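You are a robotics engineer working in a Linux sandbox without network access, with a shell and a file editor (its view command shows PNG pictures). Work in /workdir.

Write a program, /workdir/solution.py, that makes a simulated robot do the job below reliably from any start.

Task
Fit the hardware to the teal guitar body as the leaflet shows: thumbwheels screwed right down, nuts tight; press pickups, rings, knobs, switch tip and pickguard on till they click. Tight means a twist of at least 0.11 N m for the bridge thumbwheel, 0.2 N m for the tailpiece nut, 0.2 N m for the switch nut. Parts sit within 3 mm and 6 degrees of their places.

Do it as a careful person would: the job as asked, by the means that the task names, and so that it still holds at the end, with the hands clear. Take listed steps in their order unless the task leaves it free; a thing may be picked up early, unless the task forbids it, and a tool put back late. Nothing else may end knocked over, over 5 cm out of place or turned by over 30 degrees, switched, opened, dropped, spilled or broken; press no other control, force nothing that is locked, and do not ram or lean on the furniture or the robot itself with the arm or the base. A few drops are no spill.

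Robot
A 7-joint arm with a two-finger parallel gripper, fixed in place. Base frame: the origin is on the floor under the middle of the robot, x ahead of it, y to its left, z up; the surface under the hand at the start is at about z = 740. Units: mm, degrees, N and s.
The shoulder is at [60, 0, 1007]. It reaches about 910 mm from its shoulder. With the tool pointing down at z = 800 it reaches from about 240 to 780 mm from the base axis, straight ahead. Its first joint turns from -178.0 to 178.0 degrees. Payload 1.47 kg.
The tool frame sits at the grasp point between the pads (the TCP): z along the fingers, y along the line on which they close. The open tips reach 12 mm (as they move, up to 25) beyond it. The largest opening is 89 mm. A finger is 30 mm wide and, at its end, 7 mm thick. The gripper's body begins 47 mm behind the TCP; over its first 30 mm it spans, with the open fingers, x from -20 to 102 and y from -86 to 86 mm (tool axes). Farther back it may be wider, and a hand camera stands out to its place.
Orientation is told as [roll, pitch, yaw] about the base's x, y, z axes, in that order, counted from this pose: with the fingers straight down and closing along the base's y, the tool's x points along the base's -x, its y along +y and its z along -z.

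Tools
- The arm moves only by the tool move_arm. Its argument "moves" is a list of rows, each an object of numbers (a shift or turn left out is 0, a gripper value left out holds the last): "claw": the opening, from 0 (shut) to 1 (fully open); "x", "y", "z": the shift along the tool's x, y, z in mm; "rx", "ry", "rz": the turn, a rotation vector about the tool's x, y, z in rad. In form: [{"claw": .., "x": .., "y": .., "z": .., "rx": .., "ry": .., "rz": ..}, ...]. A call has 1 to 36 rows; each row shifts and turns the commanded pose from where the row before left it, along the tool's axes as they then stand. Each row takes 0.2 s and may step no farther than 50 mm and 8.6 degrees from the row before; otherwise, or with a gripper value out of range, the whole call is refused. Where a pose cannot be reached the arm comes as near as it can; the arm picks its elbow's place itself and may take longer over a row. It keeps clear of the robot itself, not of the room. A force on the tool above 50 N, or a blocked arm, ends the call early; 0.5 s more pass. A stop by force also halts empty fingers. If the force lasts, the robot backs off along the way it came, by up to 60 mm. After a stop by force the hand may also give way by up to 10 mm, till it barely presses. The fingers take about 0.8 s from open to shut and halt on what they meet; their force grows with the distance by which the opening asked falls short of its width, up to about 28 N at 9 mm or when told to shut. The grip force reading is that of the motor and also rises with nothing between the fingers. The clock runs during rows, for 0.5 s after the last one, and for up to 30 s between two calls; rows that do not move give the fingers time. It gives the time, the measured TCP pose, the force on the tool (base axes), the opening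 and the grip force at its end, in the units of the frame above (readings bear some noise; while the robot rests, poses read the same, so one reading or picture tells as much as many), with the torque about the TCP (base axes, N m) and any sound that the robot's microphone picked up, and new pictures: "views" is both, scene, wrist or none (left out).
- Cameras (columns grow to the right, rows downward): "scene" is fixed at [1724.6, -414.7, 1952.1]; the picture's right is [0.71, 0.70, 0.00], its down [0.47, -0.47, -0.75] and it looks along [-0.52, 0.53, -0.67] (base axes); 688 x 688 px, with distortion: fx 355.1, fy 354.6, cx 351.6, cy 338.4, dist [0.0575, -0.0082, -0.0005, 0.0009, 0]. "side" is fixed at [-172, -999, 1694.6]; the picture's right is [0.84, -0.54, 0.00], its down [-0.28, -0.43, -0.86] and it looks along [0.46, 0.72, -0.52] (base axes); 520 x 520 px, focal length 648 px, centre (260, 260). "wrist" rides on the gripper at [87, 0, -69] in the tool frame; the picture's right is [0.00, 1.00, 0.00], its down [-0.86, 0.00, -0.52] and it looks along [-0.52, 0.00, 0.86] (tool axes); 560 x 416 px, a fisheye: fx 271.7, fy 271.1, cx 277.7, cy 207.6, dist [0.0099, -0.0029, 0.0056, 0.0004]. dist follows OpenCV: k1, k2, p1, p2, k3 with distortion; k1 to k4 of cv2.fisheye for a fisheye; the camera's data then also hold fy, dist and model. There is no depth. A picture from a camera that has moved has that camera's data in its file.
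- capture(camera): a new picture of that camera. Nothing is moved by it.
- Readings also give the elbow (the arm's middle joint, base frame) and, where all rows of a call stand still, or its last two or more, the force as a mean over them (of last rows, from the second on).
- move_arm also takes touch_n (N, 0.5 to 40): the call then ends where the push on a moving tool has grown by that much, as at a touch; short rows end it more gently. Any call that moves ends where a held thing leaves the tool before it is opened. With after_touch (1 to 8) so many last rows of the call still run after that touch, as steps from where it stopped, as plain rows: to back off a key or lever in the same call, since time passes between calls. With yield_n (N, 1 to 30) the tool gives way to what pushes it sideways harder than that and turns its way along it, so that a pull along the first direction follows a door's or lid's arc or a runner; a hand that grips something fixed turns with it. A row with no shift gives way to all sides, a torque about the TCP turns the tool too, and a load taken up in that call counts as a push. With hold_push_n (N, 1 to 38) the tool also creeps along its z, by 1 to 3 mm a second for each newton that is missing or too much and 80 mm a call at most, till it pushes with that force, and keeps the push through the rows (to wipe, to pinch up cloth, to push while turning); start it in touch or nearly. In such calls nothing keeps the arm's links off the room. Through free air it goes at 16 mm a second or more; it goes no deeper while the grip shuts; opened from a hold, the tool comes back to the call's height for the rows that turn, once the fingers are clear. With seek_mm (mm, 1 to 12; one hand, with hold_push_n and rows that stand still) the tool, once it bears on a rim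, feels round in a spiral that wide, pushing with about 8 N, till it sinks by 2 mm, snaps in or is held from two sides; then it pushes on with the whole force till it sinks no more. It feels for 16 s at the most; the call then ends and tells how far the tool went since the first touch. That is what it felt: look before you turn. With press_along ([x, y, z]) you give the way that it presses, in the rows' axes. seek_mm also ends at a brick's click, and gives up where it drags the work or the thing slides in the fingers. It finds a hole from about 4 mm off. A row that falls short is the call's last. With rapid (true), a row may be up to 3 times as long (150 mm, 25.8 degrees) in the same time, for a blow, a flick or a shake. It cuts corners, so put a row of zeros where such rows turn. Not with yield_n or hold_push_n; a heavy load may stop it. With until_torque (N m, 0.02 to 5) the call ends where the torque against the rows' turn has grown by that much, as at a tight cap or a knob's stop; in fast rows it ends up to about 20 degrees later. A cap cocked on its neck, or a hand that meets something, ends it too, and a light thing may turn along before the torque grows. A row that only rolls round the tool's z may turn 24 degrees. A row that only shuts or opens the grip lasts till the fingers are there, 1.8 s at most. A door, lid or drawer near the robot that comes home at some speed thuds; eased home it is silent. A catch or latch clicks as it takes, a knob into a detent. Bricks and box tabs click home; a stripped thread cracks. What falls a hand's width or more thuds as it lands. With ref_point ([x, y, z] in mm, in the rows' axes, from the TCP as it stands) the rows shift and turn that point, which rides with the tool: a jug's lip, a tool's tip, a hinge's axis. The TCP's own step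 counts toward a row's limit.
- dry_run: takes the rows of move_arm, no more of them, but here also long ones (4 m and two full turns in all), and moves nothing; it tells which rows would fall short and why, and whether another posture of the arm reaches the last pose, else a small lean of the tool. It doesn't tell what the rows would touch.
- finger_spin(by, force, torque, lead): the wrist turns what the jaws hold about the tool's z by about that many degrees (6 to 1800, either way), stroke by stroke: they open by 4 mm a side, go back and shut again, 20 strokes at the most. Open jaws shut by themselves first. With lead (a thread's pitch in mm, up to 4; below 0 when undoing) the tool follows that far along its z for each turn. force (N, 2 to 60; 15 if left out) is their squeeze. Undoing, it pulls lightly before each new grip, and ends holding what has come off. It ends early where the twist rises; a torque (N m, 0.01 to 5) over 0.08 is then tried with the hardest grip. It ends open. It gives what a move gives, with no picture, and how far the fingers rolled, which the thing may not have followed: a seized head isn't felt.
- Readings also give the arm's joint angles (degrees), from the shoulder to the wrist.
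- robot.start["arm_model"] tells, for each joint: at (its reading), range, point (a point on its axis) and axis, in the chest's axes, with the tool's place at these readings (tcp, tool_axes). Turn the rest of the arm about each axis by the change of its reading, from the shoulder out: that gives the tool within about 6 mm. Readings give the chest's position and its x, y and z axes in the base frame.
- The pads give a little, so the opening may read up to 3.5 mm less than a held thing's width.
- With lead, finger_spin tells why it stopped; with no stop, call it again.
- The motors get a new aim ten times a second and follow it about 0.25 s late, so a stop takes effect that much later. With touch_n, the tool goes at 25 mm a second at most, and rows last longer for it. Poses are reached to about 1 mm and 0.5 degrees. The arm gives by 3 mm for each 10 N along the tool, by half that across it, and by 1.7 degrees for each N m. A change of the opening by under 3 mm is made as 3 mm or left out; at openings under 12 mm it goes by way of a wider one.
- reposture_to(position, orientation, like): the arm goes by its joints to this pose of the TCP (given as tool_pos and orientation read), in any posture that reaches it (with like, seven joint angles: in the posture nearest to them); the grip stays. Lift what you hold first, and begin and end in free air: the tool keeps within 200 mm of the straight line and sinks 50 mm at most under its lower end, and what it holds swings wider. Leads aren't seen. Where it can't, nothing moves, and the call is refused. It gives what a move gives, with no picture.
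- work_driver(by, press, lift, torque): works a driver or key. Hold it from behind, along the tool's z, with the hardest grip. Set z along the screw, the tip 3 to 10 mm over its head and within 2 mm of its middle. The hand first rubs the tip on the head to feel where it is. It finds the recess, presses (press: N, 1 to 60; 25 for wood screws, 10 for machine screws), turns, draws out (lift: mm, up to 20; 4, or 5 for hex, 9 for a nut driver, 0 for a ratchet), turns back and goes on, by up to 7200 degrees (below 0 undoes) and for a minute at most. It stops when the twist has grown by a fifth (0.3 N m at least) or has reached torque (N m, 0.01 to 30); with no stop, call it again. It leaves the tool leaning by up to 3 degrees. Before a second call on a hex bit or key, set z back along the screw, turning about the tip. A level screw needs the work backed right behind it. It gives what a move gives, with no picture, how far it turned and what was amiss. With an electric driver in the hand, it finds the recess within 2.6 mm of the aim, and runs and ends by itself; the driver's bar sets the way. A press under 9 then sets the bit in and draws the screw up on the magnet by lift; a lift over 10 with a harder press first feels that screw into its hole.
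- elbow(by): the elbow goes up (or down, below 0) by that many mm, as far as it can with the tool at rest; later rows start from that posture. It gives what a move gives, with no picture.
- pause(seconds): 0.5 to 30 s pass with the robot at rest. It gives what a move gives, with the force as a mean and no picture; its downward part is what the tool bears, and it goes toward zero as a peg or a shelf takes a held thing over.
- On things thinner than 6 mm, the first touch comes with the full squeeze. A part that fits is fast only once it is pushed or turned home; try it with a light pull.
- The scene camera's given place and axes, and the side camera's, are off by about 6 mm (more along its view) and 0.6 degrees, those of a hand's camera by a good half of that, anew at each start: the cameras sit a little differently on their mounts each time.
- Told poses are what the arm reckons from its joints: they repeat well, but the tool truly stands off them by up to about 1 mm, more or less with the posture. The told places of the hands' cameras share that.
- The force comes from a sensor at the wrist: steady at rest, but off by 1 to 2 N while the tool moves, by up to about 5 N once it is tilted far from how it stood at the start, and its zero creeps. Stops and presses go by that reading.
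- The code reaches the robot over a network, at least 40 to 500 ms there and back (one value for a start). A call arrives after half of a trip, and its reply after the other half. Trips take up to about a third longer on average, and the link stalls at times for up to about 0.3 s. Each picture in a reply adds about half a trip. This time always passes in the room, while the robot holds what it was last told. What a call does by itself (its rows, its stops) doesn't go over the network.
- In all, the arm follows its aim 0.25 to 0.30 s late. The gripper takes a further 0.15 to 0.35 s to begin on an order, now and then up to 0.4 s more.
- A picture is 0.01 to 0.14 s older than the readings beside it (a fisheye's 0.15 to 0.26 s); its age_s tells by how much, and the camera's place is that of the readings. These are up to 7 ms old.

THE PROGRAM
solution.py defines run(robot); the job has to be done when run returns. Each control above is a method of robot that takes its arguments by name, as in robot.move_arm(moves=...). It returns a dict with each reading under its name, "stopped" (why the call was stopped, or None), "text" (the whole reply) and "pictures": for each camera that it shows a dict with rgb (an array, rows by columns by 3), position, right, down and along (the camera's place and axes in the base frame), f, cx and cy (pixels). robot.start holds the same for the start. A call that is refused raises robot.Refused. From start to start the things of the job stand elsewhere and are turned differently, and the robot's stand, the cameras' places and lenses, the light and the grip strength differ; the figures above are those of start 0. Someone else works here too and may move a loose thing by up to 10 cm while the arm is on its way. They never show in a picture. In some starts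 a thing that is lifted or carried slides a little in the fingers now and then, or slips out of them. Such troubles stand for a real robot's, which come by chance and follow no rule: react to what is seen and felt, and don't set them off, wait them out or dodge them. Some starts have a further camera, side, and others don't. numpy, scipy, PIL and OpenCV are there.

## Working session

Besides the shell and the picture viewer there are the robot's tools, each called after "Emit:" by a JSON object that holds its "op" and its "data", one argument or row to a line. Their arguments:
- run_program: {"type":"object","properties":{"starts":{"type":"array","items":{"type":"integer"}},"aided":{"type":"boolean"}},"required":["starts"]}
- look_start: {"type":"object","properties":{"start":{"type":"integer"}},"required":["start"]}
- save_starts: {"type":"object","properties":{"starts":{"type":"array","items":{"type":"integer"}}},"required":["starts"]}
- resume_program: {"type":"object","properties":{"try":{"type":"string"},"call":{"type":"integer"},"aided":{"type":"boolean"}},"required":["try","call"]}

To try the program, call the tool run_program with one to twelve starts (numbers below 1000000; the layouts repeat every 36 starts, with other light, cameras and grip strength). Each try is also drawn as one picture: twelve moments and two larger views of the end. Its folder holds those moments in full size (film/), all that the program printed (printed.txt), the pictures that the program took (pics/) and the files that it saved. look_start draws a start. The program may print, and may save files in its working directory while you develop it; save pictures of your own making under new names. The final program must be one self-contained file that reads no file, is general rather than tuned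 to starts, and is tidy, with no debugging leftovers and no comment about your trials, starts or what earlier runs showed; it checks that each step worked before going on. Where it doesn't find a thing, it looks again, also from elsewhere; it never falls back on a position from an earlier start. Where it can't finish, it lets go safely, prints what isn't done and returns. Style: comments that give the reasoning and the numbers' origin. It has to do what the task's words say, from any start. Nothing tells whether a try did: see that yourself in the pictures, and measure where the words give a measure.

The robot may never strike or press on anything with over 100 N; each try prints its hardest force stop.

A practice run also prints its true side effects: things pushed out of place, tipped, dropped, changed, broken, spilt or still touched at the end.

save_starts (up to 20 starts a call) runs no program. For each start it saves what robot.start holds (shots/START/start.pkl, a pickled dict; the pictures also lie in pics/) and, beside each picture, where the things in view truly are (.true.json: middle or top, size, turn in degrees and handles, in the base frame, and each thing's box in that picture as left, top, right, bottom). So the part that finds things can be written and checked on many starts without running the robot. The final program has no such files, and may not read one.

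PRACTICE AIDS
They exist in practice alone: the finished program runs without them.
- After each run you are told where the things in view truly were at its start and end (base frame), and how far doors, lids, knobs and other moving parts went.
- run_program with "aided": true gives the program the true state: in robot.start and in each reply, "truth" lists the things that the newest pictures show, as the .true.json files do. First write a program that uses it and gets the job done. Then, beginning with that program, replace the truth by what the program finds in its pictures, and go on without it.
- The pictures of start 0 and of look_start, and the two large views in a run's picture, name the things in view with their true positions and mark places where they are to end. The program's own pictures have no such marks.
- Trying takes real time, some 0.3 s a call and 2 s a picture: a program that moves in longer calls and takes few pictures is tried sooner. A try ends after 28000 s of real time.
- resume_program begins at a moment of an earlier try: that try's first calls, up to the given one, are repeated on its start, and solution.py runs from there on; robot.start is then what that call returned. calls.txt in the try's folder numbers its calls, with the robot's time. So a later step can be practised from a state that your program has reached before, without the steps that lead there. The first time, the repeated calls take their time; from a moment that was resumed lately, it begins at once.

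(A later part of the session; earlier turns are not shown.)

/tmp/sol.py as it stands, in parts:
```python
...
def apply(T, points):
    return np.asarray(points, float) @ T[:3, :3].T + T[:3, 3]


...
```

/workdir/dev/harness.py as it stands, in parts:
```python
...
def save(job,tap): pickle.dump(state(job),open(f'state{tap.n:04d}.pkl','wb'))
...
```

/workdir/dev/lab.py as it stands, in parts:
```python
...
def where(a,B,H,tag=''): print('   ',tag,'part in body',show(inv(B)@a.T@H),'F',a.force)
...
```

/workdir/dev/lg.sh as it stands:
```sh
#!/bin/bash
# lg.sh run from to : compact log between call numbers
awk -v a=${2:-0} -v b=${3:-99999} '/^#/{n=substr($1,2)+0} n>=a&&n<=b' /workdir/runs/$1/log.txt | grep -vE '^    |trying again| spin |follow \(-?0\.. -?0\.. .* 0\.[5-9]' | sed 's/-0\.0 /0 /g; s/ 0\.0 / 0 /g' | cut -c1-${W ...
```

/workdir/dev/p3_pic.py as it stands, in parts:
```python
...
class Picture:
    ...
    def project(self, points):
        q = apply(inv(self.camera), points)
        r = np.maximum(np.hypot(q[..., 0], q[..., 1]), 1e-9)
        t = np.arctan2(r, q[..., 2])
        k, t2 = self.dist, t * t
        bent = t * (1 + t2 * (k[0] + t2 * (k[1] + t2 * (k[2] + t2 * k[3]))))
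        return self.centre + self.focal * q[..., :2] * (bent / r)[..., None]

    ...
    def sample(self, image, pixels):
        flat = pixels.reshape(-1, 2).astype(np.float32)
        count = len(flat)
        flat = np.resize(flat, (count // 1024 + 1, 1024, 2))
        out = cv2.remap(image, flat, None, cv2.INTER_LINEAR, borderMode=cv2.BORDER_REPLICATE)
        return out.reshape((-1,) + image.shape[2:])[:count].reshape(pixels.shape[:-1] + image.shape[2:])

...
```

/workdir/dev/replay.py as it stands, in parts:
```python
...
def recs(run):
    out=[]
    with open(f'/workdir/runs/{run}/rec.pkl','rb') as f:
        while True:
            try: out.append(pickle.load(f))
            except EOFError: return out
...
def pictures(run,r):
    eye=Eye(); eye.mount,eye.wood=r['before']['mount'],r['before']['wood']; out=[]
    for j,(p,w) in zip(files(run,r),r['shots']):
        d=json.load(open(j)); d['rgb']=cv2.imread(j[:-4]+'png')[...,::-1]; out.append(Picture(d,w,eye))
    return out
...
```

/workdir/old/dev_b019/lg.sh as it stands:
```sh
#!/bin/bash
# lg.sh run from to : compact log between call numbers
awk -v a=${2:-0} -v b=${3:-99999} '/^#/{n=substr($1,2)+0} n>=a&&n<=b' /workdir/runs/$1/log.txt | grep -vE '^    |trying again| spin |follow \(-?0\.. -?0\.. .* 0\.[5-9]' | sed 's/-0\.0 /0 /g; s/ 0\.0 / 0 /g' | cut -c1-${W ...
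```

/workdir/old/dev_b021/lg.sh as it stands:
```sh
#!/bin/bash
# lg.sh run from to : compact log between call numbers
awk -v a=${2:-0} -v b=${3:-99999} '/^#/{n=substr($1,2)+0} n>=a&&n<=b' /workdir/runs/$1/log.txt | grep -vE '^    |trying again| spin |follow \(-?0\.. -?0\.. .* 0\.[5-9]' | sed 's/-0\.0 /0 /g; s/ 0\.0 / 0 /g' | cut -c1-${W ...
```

View /workdir/v/a.png

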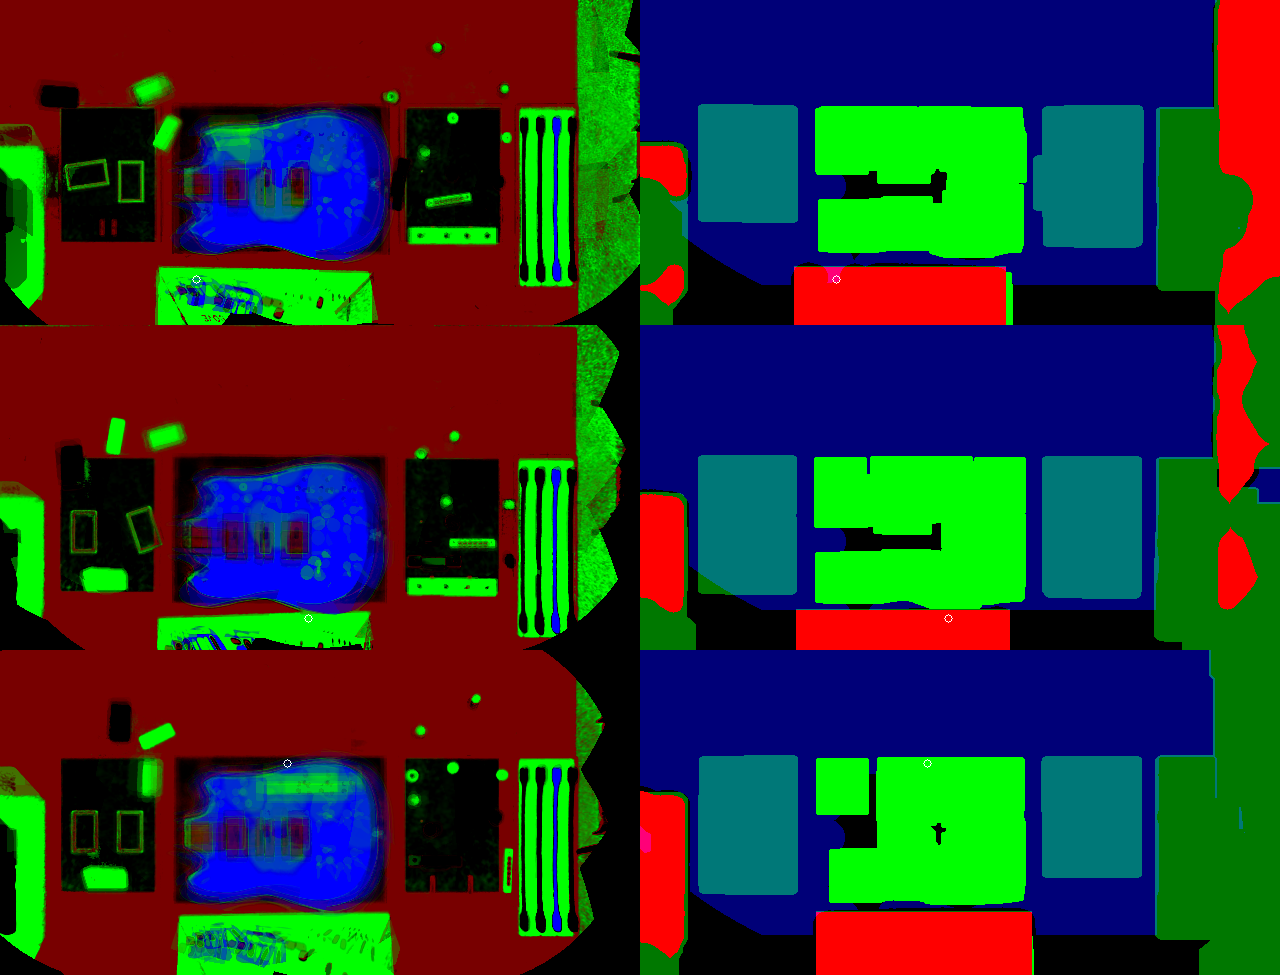

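```bash
cd /workdir; cat dev/p2_shape.py dev/p3_pic.py dev/build.py dev/evs.py
```

```text
from p1_geom import *


def ring_of(radius, z, at=(0, 0), n=32):
    a = np.arange(n) * 2 * np.pi / n
    return np.c_[at[0] + radius * np.cos(a), at[1] + radius * np.sin(a), np.full(n, z)]


def rect(w, l, z, at=(0, 0), cut=0.0):
    """Corners of a w by l rectangle at height z; `cut` chamfers them."""
    a, b = w / 2, l / 2
    half = [(a, cut - b), (a, b - cut), (a - cut, b), (cut - a, b)] if cut else [(a, -b), (a, b)]
    xy = np.r_[half, -np.array(half)] + at
    return np.c_[xy, np.full(len(xy), z)]


def block(w, l, z0, z1, at=(0, 0), cut=0.0):
    return np.r_[rect(w, l, z0, at, cut), rect(w, l, z1, at, cut)]


def rod(diameter, z0, z1, at=(0, 0)):
    return np.r_[ring_of(diameter / 2, z0, at), ring_of(diameter / 2, z1, at)]


class Solid:
    """A convex piece, kept as its corners, face planes and edges."""

    def __init__(self, corners):
        hull = ConvexHull(corners)
        self.corners = corners[hull.vertices]
        self.planes = np.unique(hull.equations.round(5), axis=0)
        self.middle = (corners.min(0) + corners.max(0)) / 2
        self.radius = np.linalg.norm(corners - self.middle, axis=1).max()
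        self.edges = []
        normals = hull.equations[:, :3]
        for i, (face, neighbours) in enumerate(zip(hull.simplices, hull.neighbors)):
            for k, j in enumerate(neighbours):
                if j > i and normals[i] @ normals[j] < 0.9999:
                    a, b = corners[np.delete(face, k)]
                    self.edges.append((a, b, normals[i], normals[j]))

    def depth(self, points):
        """How far points lie inside (below 0: about that far outside)."""
        return -(points @ self.planes[:, :3].T + self.planes[:, 3]).max(-1)

    def hides(self, points, eye, margin=-0.15):
        """Whether the piece, grown by `margin`, lies between the points and the eye."""
        rays = eye - points
        t = np.clip(((self.middle - points) * rays).sum(1) / (rays * rays).sum(1), 0, 1)
        near = np.linalg.norm(points + t[:, None] * rays - self.middle, axis=1) < self.radius + 2 * abs(margin)
        height = points[near] @ self.planes[:, :3].T + self.planes[:, 3] - margin
        rate = rays[near] @ self.planes[:, :3].T
        cross = -height / np.where(np.abs(rate) < 1e-9, 1e-9, rate)
        enter = np.where(rate < -1e-9, cross, 0).max(1)
        leave = np.where(rate < -1e-9, 1, cross).min(1)
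        near[near] = np.maximum(enter, 0) < np.minimum(leave, 1)
        return near


class Shape:
    """A rigid thing: convex pieces, and outlines drawn on its faces (holes, dots, rims)."""

    def __init__(self, pieces=(), marks=(), step=2.0):
        self.solids, self.marks = [Solid(np.asarray(p, float)) for p in pieces], marks
        edges = [e + (e[2] @ e[3] < 0.85,) for s in self.solids for e in s.edges]
        for line, normal in marks:
            edges += [(a, b, normal, normal, True) for a, b in zip(line, np.roll(line, -1, 0))]
        rows = []
        for a, b, n1, n2, sharp in edges:
            length = np.linalg.norm(b - a)
            count = max(1, round(length / step))
            for k in range(count):
                rows.append(np.r_[a + (b - a) * (k + 0.5) / count, (b - a) / count, n1, n2, sharp])
        rows = np.array(rows)
        self.points, self.spans, self.side1, self.side2 = np.split(rows[:, :12], 4, axis=1)
        self.sharp = rows[:, 12] > 0
        low, high = self.points.min(0), self.points.max(0)
        self.middle = (low + high) / 2
        inside = np.random.default_rng(0).uniform(low, high, (1000, 3))
        self.core = inside[np.max([s.depth(inside) for s in self.solids], 0) > 0.8][:60]

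    def hides(self, points, eye, margin=-0.15):
        hidden = np.zeros(len(points), bool)
        for solid in self.solids:
            hidden |= solid.hides(points, eye, margin)
        return hidden

    def facing(self, eye):
        """Indices of the edge samples that face the eye: creases, marks and the silhouette."""
        rays = unit(eye - self.points)
        f1, f2 = (rays * self.side1).sum(1), (rays * self.side2).sum(1)
        return np.flatnonzero(np.where(self.sharp, np.maximum(f1, f2) > 0.1, f1 * f2 < 0))

    def seen_from(self, eye):
        index = self.facing(eye)
        return index[~self.hides(self.points[index], eye)]


def joined(placed):
    """One shape made of several, given as (shape, pose)."""
    return Shape([apply(T, solid.corners) for shape, T in placed for solid in shape.solids],
                 [(apply(T, line), T[:3, :3] @ normal) for shape, T in placed for line, normal in shape.marks])
from p2_shape import *

# The wrist camera on the tool, as the robot tells it: 31.14 degrees in from the tool's z.
MOUNT = pose((86.66, 0, -69.38), turn(Y, -31.14) @ np.c_[Y, -X, Z])


def finger_reach(width):
    """How far the tips lie beyond the TCP: they swing on 55 mm links, from 12 (open) to 25 mm."""
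    return np.sqrt(55 ** 2 - (width / 2 - 8.5) ** 2) - 29.85


@functools.lru_cache(None)
def finger_shape(width):
    """Both fingers in the tool frame: a 30 by 7 mm plate, a rib behind it, and the links above."""
    tip, pieces = finger_reach(width), []
    for side in (1, -1):
        inner = side * width / 2
        pieces += [block(30, 7, tip - 40, tip, (0, inner + side * 3.5)),
                   block(20, 13, tip - 40, tip - 16, (0, inner + side * 6.5)),
                   np.r_[rect(34, 20, tip - 36, (0, inner + side * 16)), rect(40, 66, -60, (0, side * 47))]]
    return Shape(pieces, step=1000)


def fingertips(width):
    """The last millimetre of both fingers."""
    tip = finger_reach(width)
    return Shape([block(30, 7, tip - 1, tip, (0, side * (width / 2 + 3.5))) for side in (1, -1)], step=1000)


class Eye:
    """Where the wrist camera truly sits on the tool."""

    def __init__(self):
        self.mount = MOUNT.copy()
        self.wood = np.zeros(3)


def ramp(value, none, full):
    return np.clip((value - none) / (full - none), 0, 1)


def log_colour(rgb):
    """Redness, blueness and brightness as logarithms, so that a cast or an exposure only shifts them."""
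    r, g, b = np.moveaxis(np.log(rgb + np.float32(4)), -1, 0)
    return np.stack([r - g, b - g, g], -1)


def share(colour, tint):
    """How well a tint, counted from the bench's wood, goes with a colour (0 to 1)."""
    red, blue, light = np.moveaxis(tint, -1, 0)
    shade = np.minimum(light, 0)
    warm, cool = red + 0.08 * shade, blue - 0.15 * shade
    if colour == "plain":
        return ramp(cool, 0.12, 0.22) * ramp(red, 0.08 - 0.08 * shade, -0.04 - 0.08 * shade) * ramp(red, -0.7, -0.5)
    if colour == "pale":
        return share("plain", tint) * ramp(light, -2.0, -1.5)
    if colour == "dark":
        return share("plain", tint) * ramp(light, -0.6, -1.4)
    if colour == "cream":
        return ramp(cool, 0.03, 0.1) * ramp(cool, 0.36, 0.28) * ramp(warm, 0.04, -0.02) * ramp(light, -2.0, -1.5) * ramp(red, -0.7, -0.5)
    if colour == "gold":
        return ramp(blue - 0.22 * shade + 2 * np.minimum(red, 0), -0.2, -0.35) * ramp(warm, 0.32, 0.22) * ramp(red, -0.5, -0.4)
    if colour == "orange":
        return ramp(cool, -0.2, -0.4) * ramp(warm, 0.15, 0.25)
    if colour == "teal":
        return ramp(red, -0.5, -0.8)
    if colour == "felt":
        return ramp(warm, 0.02, 0.1) * ramp(warm, 0.7, 0.6) * ramp(cool, 0.12, 0.22)
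    if colour == "wood":
        return ramp(np.abs(blue - 0.22 * shade), 0.2 - 0.06 * shade, 0.12 - 0.06 * shade) * ramp(np.abs(red + 0.11 * shade), 0.13, 0.08)
    return np.minimum(sum(share(c, tint) for c in colour.split()), 1)


class Picture:
    def __init__(self, data, width, eye):
        told = pose(data["position"], Rotation.from_matrix(np.c_[data["right"], data["down"], data["along"]]).as_matrix())
        self.tool = told @ inv(MOUNT)
        self.eye, self.width, self.rgb = eye, width, data["rgb"]
        self.focal = np.array([data["f"], data["fy"]])
        self.centre = np.array([data["cx"], data["cy"]])
        self.dist = data["dist"]

    def soft(self):
        """The picture with its grain evened out: the root makes the noise alike in dark and bright parts."""
        return cv2.GaussianBlur(np.sqrt(self.rgb.astype(np.float32) + 6), (0, 0), 0.6)

    def tint(self):
        """Log colour against the bench's wood; the wood in this very picture sets the exposure."""
        tint = log_colour(self.soft ** 2 - 6) - self.eye.wood
        few = tint[::4, ::4].reshape(-1, 3)
        wood = few[(np.abs(few[:, 0]) < 0.06) & (np.abs(few[:, 1]) < 0.09) & (few[:, 2] > -1), 2]
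        return (tint - (0, 0, np.percentile(wood, 70) if len(wood) > 200 else 0)).astype(np.float32)

    def grain(self):
        """Edge direction at each pixel as a complex number of twice the angle; it averages to 0 on clutter."""
        g = cv2.Sobel(self.soft, -1, 1, 0, scale=1 / 8) + 1j * cv2.Sobel(self.soft, -1, 0, 1, scale=1 / 8)
        field = (g * g).sum(2) / ((np.abs(g) ** 2).sum(2) + 0.45 ** 2)
        return ndimage.gaussian_filter(field.astype(np.complex64), 1.0)

    @property
    def camera(self):
        return self.tool @ self.eye.mount

    def project(self, points):
        q = apply(inv(self.camera), points)
        r = np.maximum(np.hypot(q[..., 0], q[..., 1]), 1e-9)
        t = np.arctan2(r, q[..., 2])
        k, t2 = self.dist, t * t
        bent = t * (1 + t2 * (k[0] + t2 * (k[1] + t2 * (k[2] + t2 * k[3]))))
        return self.centre + self.focal * q[..., :2] * (bent / r)[..., None]

    def rays(self, pixels):
        xy = (np.asarray(pixels, float) - self.centre) / self.focal
        bent = np.maximum(np.hypot(xy[..., 0], xy[..., 1]), 1e-9)
        t, k = bent, self.dist
        for _ in range(6):
            t2 = t * t
            t = bent / (1 + t2 * (k[0] + t2 * (k[1] + t2 * (k[2] + t2 * k[3]))))
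        return np.concatenate([xy * (np.sin(t) / bent)[..., None], np.cos(t)[..., None]], -1) @ self.camera[:3, :3].T

    def sample(self, image, pixels):
        flat = pixels.reshape(-1, 2).astype(np.float32)
        count = len(flat)
        flat = np.resize(flat, (count // 1024 + 1, 1024, 2))
        out = cv2.remap(image, flat, None, cv2.INTER_LINEAR, borderMode=cv2.BORDER_REPLICATE)
        return out.reshape((-1,) + image.shape[2:])[:count].reshape(pixels.shape[:-1] + image.shape[2:])

    def clear(self, points, pixels):
        """Whether points lie in the frame and are not behind the hand."""
        u, v = pixels[..., 0], pixels[..., 1]
        ok = (u > 6) & (u < 553) & (v > 6) & (v < 360) & (np.hypot(u - 278, v - 208) < 285)
        ok[ok] = ~finger_shape(round(self.width)).hides(apply(inv(self.tool), points[ok]), self.eye.mount[:3, 3], 0.6)
        return ok


Fit = collections.namedtuple("Fit", "T quality evidence")


def edge_terms(pic, shape, T, reach, others=()):
    """Looks for each visible model edge along its normal, up to `reach` px away."""
    eye = pic.camera[:3, 3]
    index = shape.seen_from(apply(inv(T), eye))
    points, spans = apply(T, shape.points[index]), shape.spans[index] @ T[:3, :3].T
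    pixels = pic.project(points)
    keep = pic.clear(points, pixels)
    for other, where in others:
        keep[keep] = ~other.hides(apply(inv(where), points[keep]), apply(inv(where), eye))
    points, spans, pixels, index = points[keep], spans[keep], pixels[keep], index[keep]
    if len(points) == 0:
        return None
    slope = (pic.project(points[:, None] + 0.1 * np.eye(3)) - pixels[:, None]) / 0.1
    along = np.einsum("ni,nij->nj", spans, slope)
    length = np.linalg.norm(along, axis=1)
    normal = unit(along)[:, ::-1] * (1, -1)
    offsets = np.arange(-reach - 1.5, reach + 1.51, 0.5)
    smear = unit(along) * np.clip(length, 2, 6)[:, None]
    grid = (pixels[:, None, None] + offsets[None, :, None, None] * normal[:, None, None]
            + np.array([-0.4, 0, 0.4])[None, None, :, None] * smear[:, None, None])
    profile = pic.sample(pic.soft, grid).mean(2)
    step = profile[:, 3:] - profile[:, :-3]
    strength = np.linalg.norm(step, axis=2) / 1.5
    offsets = offsets[:-3] + 0.75
    mid = strength[:, 1:-1]
    peak = (mid >= strength[:, :-2]) & (mid > strength[:, 2:])
    merit = peak * mid / (mid + 1.0) * np.exp(-0.5 * (offsets[1:-1] / (0.7 * reach)) ** 2)
    best = merit.argmax(1) + 1
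    rows = np.arange(len(best))
    a, b, c = (strength[rows, best + k] for k in (-1, 0, 1))
    miss = offsets[best] + 0.25 * np.clip((a - c) / np.minimum(a - 2 * b + c, -1e-6), -2, 2)
    found = (merit.max(1) > 0) * b * b / (b * b + 0.35 ** 2)
    return dict(points=points, pull=np.einsum("nij,nj->ni", slope, normal), miss=miss, found=found,
                size=np.minimum(length, 5) / 3, pixels=pixels, normal=normal, index=index)


def stiffness(sigma, axes=np.eye(3)):
    """Inverse covariance of a pose that is known to sigma: mm along, and degrees about, three axes."""
    both = block_diag(axes, axes)
    return both / np.r_[sigma[:3], np.radians(sigma[3:])] ** 2 @ both.T


def fit(pics, shape, T, reaches, sigma, axes=np.eye(3), others=(), eye=None):
    """Gauss-Newton fit of a pose to the edges in the pictures."""
    prior, hold = T, stiffness(sigma, axes)
    if eye:
        hold = block_diag(hold, stiffness((4, 4, 4, 0.5, 0.5, 0.5)))
    for reach in reaches:
        rows, miss, weight, size = [], [], [], []
        for pic in pics:
            e = edge_terms(pic, shape, T, reach, others)
            if e is None:
                continue
            row = np.c_[e["pull"], np.cross(e["points"] - T[:3, 3], e["pull"])]
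            if eye:
                R = pic.tool[:3, :3]
                row = np.c_[row, -e["pull"] @ R, -np.cross(e["points"] - pic.camera[:3, 3], e["pull"]) @ R]
            rows.append(row), miss.append(e["miss"]), weight.append(e["found"]), size.append(e["size"])
        if not rows:
            return Fit(T, 0.0, 0.0)
        J, miss, weight, size = (np.concatenate(a) for a in (rows, miss, weight, size))
        back = np.r_[prior[:3, 3] - T[:3, 3], rotvec(prior[:3, :3] @ T[:3, :3].T)]
        if eye:
            back = np.r_[back, MOUNT[:3, 3] - eye.mount[:3, 3], rotvec(MOUNT[:3, :3] @ eye.mount[:3, :3].T)]
        step = np.zeros(J.shape[1])
        for scale in (0.6, 0.45, 0.3, 0.3):
            w = weight * size / (1 + ((miss - J @ step) / (scale * reach)) ** 2) ** 2
            step = np.linalg.solve((J.T * w) @ J + hold, (J.T * w) @ miss + hold @ back)
        T = nudged(T, step[:6])
        if eye:
            eye.mount = nudged(eye.mount, step[6:])
    quality = (weight * size * np.exp(-0.5 * ((miss - J @ step) / 0.8) ** 2)).sum() / size.sum()
    return Fit(T, quality, (quality - 0.25) * size.sum())
"joins p1..p9 into one file"
import re,glob,sys
out=[]
for f in sorted(glob.glob('/workdir/dev/p[0-9]_*.py')):
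    lines=[l for l in open(f).read().split('\n') if not re.match(r'from p\d_\w+ import \*',l) and not l.rstrip().endswith('# dev') and not re.match(r'\s*note\(',l)]
    out.append('\n'.join(lines).strip('\n'))
s=re.sub(r'\n{4,}','\n\n\n','\n\n\n'.join(out))+'\n'
compile(s,'solution.py','exec'); open(sys.argv[1] if len(sys.argv)>1 else '/workdir/solution.py','w').write(s); print(s.count('\n'),'lines; longest',max(map(len,s.split('\n'))))
"which recorded surveys missed things or saw ghosts"
from replay import *
KINDS={NAMES.get(k,k):k for k in SHAPES}
def check(r,after):
    B=after['B']; loose=[Part(*p) for p in after['loose']]
    known=[(p.kind,middle(p)) for p in loose]+[(k,apply(B@D,SHAPES[k].middle)) for k,D in after['fitted']]
    missed=[]; have=collections.Counter(p.kind for p in loose)
    for t in r['truth']:
        k=KINDS.get(t['name'])
        if k and t['centre'][2]>700 and not any(kk==k and np.linalg.norm(m-t['centre'])<10 for kk,m in known): missed.append((k,[round(v) for v in t['centre']],t.get('tilt')))
    ghosts=[]
    for p in loose:
        ts=[t for t in r['truth'] if KINDS.get(t['name'])==p.kind]
        if len(ts)>=COUNTS.get(p.kind,1) and min(np.linalg.norm(middle(p)-t['centre']) for t in ts)>10: ghosts.append((p.kind,middle(p).round().astype(int).tolist(),round(angle(p.T[:3,2],Z)),round(float(p.quality),2),round(p.hue,2)))
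    lack=dict(collections.Counter(r['wanted'])-have)
    return missed,ghosts,lack
if __name__=='__main__':
    tot=0
    for run in RUNS:
        seen=set()
        for r in recs(run):
            if r['what']!='survey': continue
            tot+=1
            missed,ghosts,lack=check(r,r['after'])
            new=[]
            for tag,xs in (('miss',missed),('ghost',ghosts)):
                for x in xs:
                    key=(tag,x[0],tuple(np.round(np.array(x[1])/25)))
                    if key not in seen and (tag=='ghost' or x[0]==r['kind']): new.append((tag,)+x); seen.add(key)
            if r['kind'] in lack and ('lack',r['kind']) not in seen and not any(x[0]=='miss' for x in new): new.append(('lack',r['kind'])); seen.add(('lack',r['kind']))
            if new: print(run[-3:],r['n'],*[' '.join(map(str,x)).replace(', ',',') for x in new],sep=' | ')
    print(tot)
```

```bash
cd /workdir/dev; cat > /tmp/a.py <<'E'
from replay import *
g=np.stack(np.meshgrid(np.arange(-160,160,0.5),np.arange(-215,215,0.5),indexing='ij'),-1)
P=np.dstack([g,0*g[...,0]])
outs=[]
for run in ('023_start540','023_start543','023_start545','023_start548','023_start546'):
    stack=[]
    for r in [r for r in recs(run) if r['what']=='survey'][:3]:
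        B=r['after']['B']; W=apply(B,P)
        for p in pictures(run,r)[6:12]:
            px=p.project(W); u,v=px[...,0],px[...,1]
            ok=(u>6)&(u<553)&(v>6)&(v<250)&(np.hypot(u-278,v-208)<270)
            t=p.sample(p.tint,px)[...,0]
            stack.append(np.where(ok,t,np.nan))
    s=np.nanpercentile(np.array(stack),88,axis=0); outs.append(s)
s=np.nanmedian(outs,0)
np.save('/tmp/outl.npy',s)
im=cv2.cvtColor(np.uint8(np.clip(-np.nan_to_num(s)*150+40,0,255)),cv2.COLOR_GRAY2BGR)
pts=((OUTLINE-(-160,-215))*2)[:,::-1]
im=cv2.resize(im,None,fx=1.5,fy=1.5)
cv2.polylines(im,[np.round(pts*1.5).astype(np.int32)],True,(0,0,255),1)
cv2.imwrite('/workdir/v/a.png',im)
E
python - < /tmp/a.py 2>&1 | tail -3
```

```text
numpy/lib/_nanfunctions_impl.py:1617: RuntimeWarning: All-NaN slice encountered
  return fnb._ureduce(a,
```

View /workdir/v/a.png

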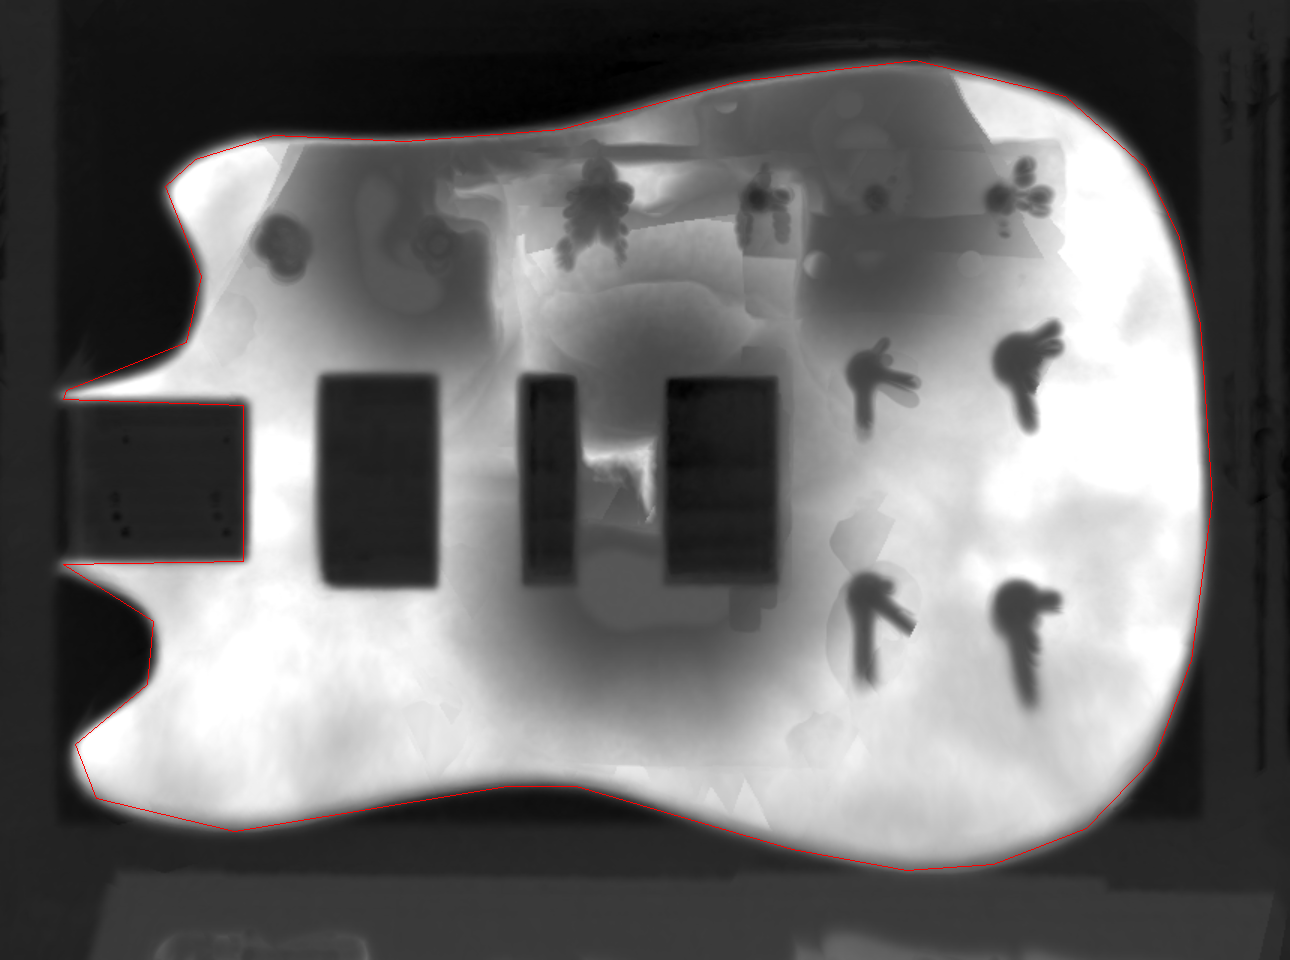

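```bash
cd /workdir/runs; ls -d 0* | cut -c1-3 | uniq -c | tr '\n' ' '; echo; grep -h -o "heard: [a-z, ]*" 01[5-9]*/log.txt 02*/log.txt | sort | uniq -c; grep "heard:.*pop" 01[5-9]*/log.txt 02*/log.txt | cut -c1-150
```

```text
      1 004       1 005       1 006       2 007       1 008       1 009       1 010       4 011       6 012       7 013      12 014      12 015       6 016       1 017       1 018       8 019       1 020      12 021       6 022      12 023 
     10 heard: pop
      1 heard: pop 
    140 heard: snap
      2 heard: snap 
      1 heard: snap, pop
     28 heard: thud
     10 heard: thud 
020_start435/log.txt:#27 t1635 move_arm p=[664.5 51.9 841.2] F=[-1.4 0.5 0.7] w=40.9 heard: pop | stopped in row 4: the held thing left the tool
021_start469/log.txt:#6468 t10200 move_arm p=[488.5 25.9 821.5] F=[0.8 -0.4 -0.6] w=25.9 heard: pop
021_start470/log.txt:#1522 t2281 move_arm p=[613.3 49.3 817.3] F=[-0.4 1.4 2.6] w=38.1 heard: pop
021_start475/log.txt:#1720 t2672 move_arm p=[659.9 -162.9 812.2] F=[-0.9 -1.8 0.4] w=38.0 heard: pop
021_start475/log.txt:#1873 t2896 move_arm p=[661.9 -50.0 818.0] F=[-0.8 -0.2 11.5] w=40.5 heard: snap, pop
021_start476/log.txt:#1865 t3337 move_arm p=[615.4 50.0 816.8] F=[-0.2 -0.2 3.4] w=38.0 heard: pop
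021_start476/log.txt:#2069 t3674 move_arm p=[615.5 -64.5 816.7] F=[-5.7 -1.5 17.0] w=38.0 heard: pop
021_start488/log.txt:#1764 t3200 move_arm p=[620.3 3.1 831.1] F=[-0.1 -3.0 0.3] w=82.0 heard: pop
021_start488/log.txt:#2404 t4431 move_arm p=[528.7 95.8 812.6] F=[0.2 -0.5 2.7] w=22.0 heard: pop
021_start488/log.txt:#2584 t4739 move_arm p=[528.5 56.1 812.5] F=[0.0 -1.0 3.7] w=21.6 heard: pop
023_start542/log.txt:#532 t791 move_arm p=[536.9 -61.5 812.5] F=[2.4 1.3 -0.4] w=43.2 heard: pop
023_start548/log.txt:#683 t1053 move_arm p=[519.7 103.2 812.0] F=[-0.2 0.2 3.5] w=21.6 heard: pop
```

```bash
cd /workdir; W=150 dev/lg.sh 023_start548 640 700 | head -24; echo; W=150 dev/lg.sh 021_start475 1690 1725| tail -8;  echo; W=150 dev/lg.sh 021_start475 1850 1885| tail -12; echo;  W=150 dev/lg.sh 021_start470 1490 1530| tail -9
```

```text
#649 t1000 close knob (351.7 119.4 740.2 0.8 0.4 5.0) 0.73 0.74 known 0.73 0.73
#649 t1000   MISMATCH [520, 143, 800] tilt 0 (array([352., 119., 749.]), 1)
#649 t1000 plan knob 0.44 [14.2] 8 (351.8 119.3 766.1 -180.0 0 90.3) (520.0 103.5 816.5 -179.6 -0.1 90.0)
#655 t1012 still (0.3 -0.4 0.2 0.7 0.5 0.1) 0.58
#659 t1018 down 0.33 [14.4] [1.0 0.2 0.7]
#660 t1020 gripped 21.60
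#666 t1029 hand knob (0.4 -0.7 0 0 0.1 -0.0) 0.54 (0.5 1.0 1.9 2.6 0.1 -0.0) 0.60 TRUTH
#671 t1037 touch (-94.5 76.3 6.9 0 0 0.1) [1.2 0.2 1.1]
#682 t1051 move_arm p=[519.8 103.3 811.8] F=[-3.8 -1.0 29.3] w=21.6 heard: snap
#682 t1051 push [0.4 0.1 -5.5] [-5.0 -1.1 28.0] True
#683 t1053 move_arm p=[519.7 103.2 812.0] F=[-0.2 0.2 3.5] w=21.6 heard: pop
#684 t1055 move_arm p=[519.7 103.1 811.9] F=[0.0 0.1 3.4] w=25.6 heard: snap
#685 t1056 ===== knob real 1771 cpu 149 MB 296
#694 t1067 close knob (532.4 293.7 748.3 0.8 0.6 0.9) 0.57 0.91 known 0.57 0.88
#694 t1067   MISMATCH [520, 143, 800] tilt 0 (array([533., 294., 757.]), 1)
#694 t1067 plan knob 0.44 [14.2] 8 (532.6 293.6 774.1 180.0 0 -113.1) (520.7 63.4 816.4 -179.6 -0.1 90.1)
#700 t1077 still (0.1 0 0 0.1 -0.3 0.0) 0.53

#1701 t2638 truth neck pickup [660, -163, 786] tilt 0
#1708 t2653 close neck pickup (660.7 -163.7 773.2 -0.3 -0.1 -0.8) 0.55 0.88 known 0.55 0.87
#1708 t2653 dots 0.12 None
#1708 t2653 plan neck pickup 0.74 [11.5] 8 (660.7 -163.5 809.8 -180.0 0 -0.8) (660.8 -163.8 809.2 179.9 0.2 -0.8)
#1713 t2662 still (0.1 -0.1 0.2 -0.2 -0.3 0.0) 0.61
#1717 t2668 down 0.52 [11.2] [-0.3 -1.9 0.2]
#1718 t2670 gripped 38.00
#1720 t2672 move_arm p=[659.9 -162.9 812.2] F=[-0.9 -1.8 0.4] w=38.0 heard: pop

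#1851 t2861 hand ring (0.1 -0.9 -0.6 0.9 0.2 0.0) 0.69 (-0.1 -1.5 -1.1 0.7 0.2 0.1) 0.69 TRUTH [-0.7 0 -0.9] 1
#1857 t2871 touch (0.1 25.2 1.5 0.1 -0.3 0.2) [-0.2 -1.1 3.0]
#1873 t2896 move_arm p=[661.9 -50.0 818.0] F=[-0.8 -0.2 11.5] w=40.5 heard: snap, pop
#1873 t2896 push [0.7 -0.2 -1.1] [-2.1 0.1 11.9] True
#1874 t2898 move_arm p=[660.9 -49.7 818.3] F=[0.0 -2.1 1.0] w=39.6 heard: snap
#1876 t2902 ===== ring real 4512 cpu 241 MB 292
#1885 t2914 close ring (662.5 -470.7 748.3 0 -0.1 -0.1) 0.75 0.79 known 0.74 0.78
#1885 t2914 plan ring 2.19 [5.0] 8 (662.5 -473.5 768.9 180.0 20.0 89.9) (400.0 -2.8 759.6 180.0 20.0 90.0)

#1490 t2233 gripped 81.90
#1496 t2241 hand ring (-0.3 0 -0.2 0.1 0.1 -0.2) 0.69 (-0.3 0 -0.2 0.1 0.1 -0.2) 0.69 TRUTH [0.3 1.7 -1.2] 0
#1505 t2254 touch (0.5 25.6 1.8 0.2 -0.3 0.2) [0.1 2.0 1.7]
#1521 t2280 move_arm p=[613.9 48.6 816.5] F=[-4.0 -1.2 12.8] w=41.6 heard: snap
#1521 t2280 push [0.9 -0.1 -1.7] [-2.1 -0.2 11.4] True
#1522 t2281 move_arm p=[613.3 49.3 817.3] F=[-0.4 1.4 2.6] w=38.1 heard: pop
#1523 t2283 move_arm p=[613.0 48.4 816.4] F=[-1.3 -0.4 0.2] w=45.5 heard: snap
#1524 t2285 ===== ring real 3925 cpu 134 MB 289
```

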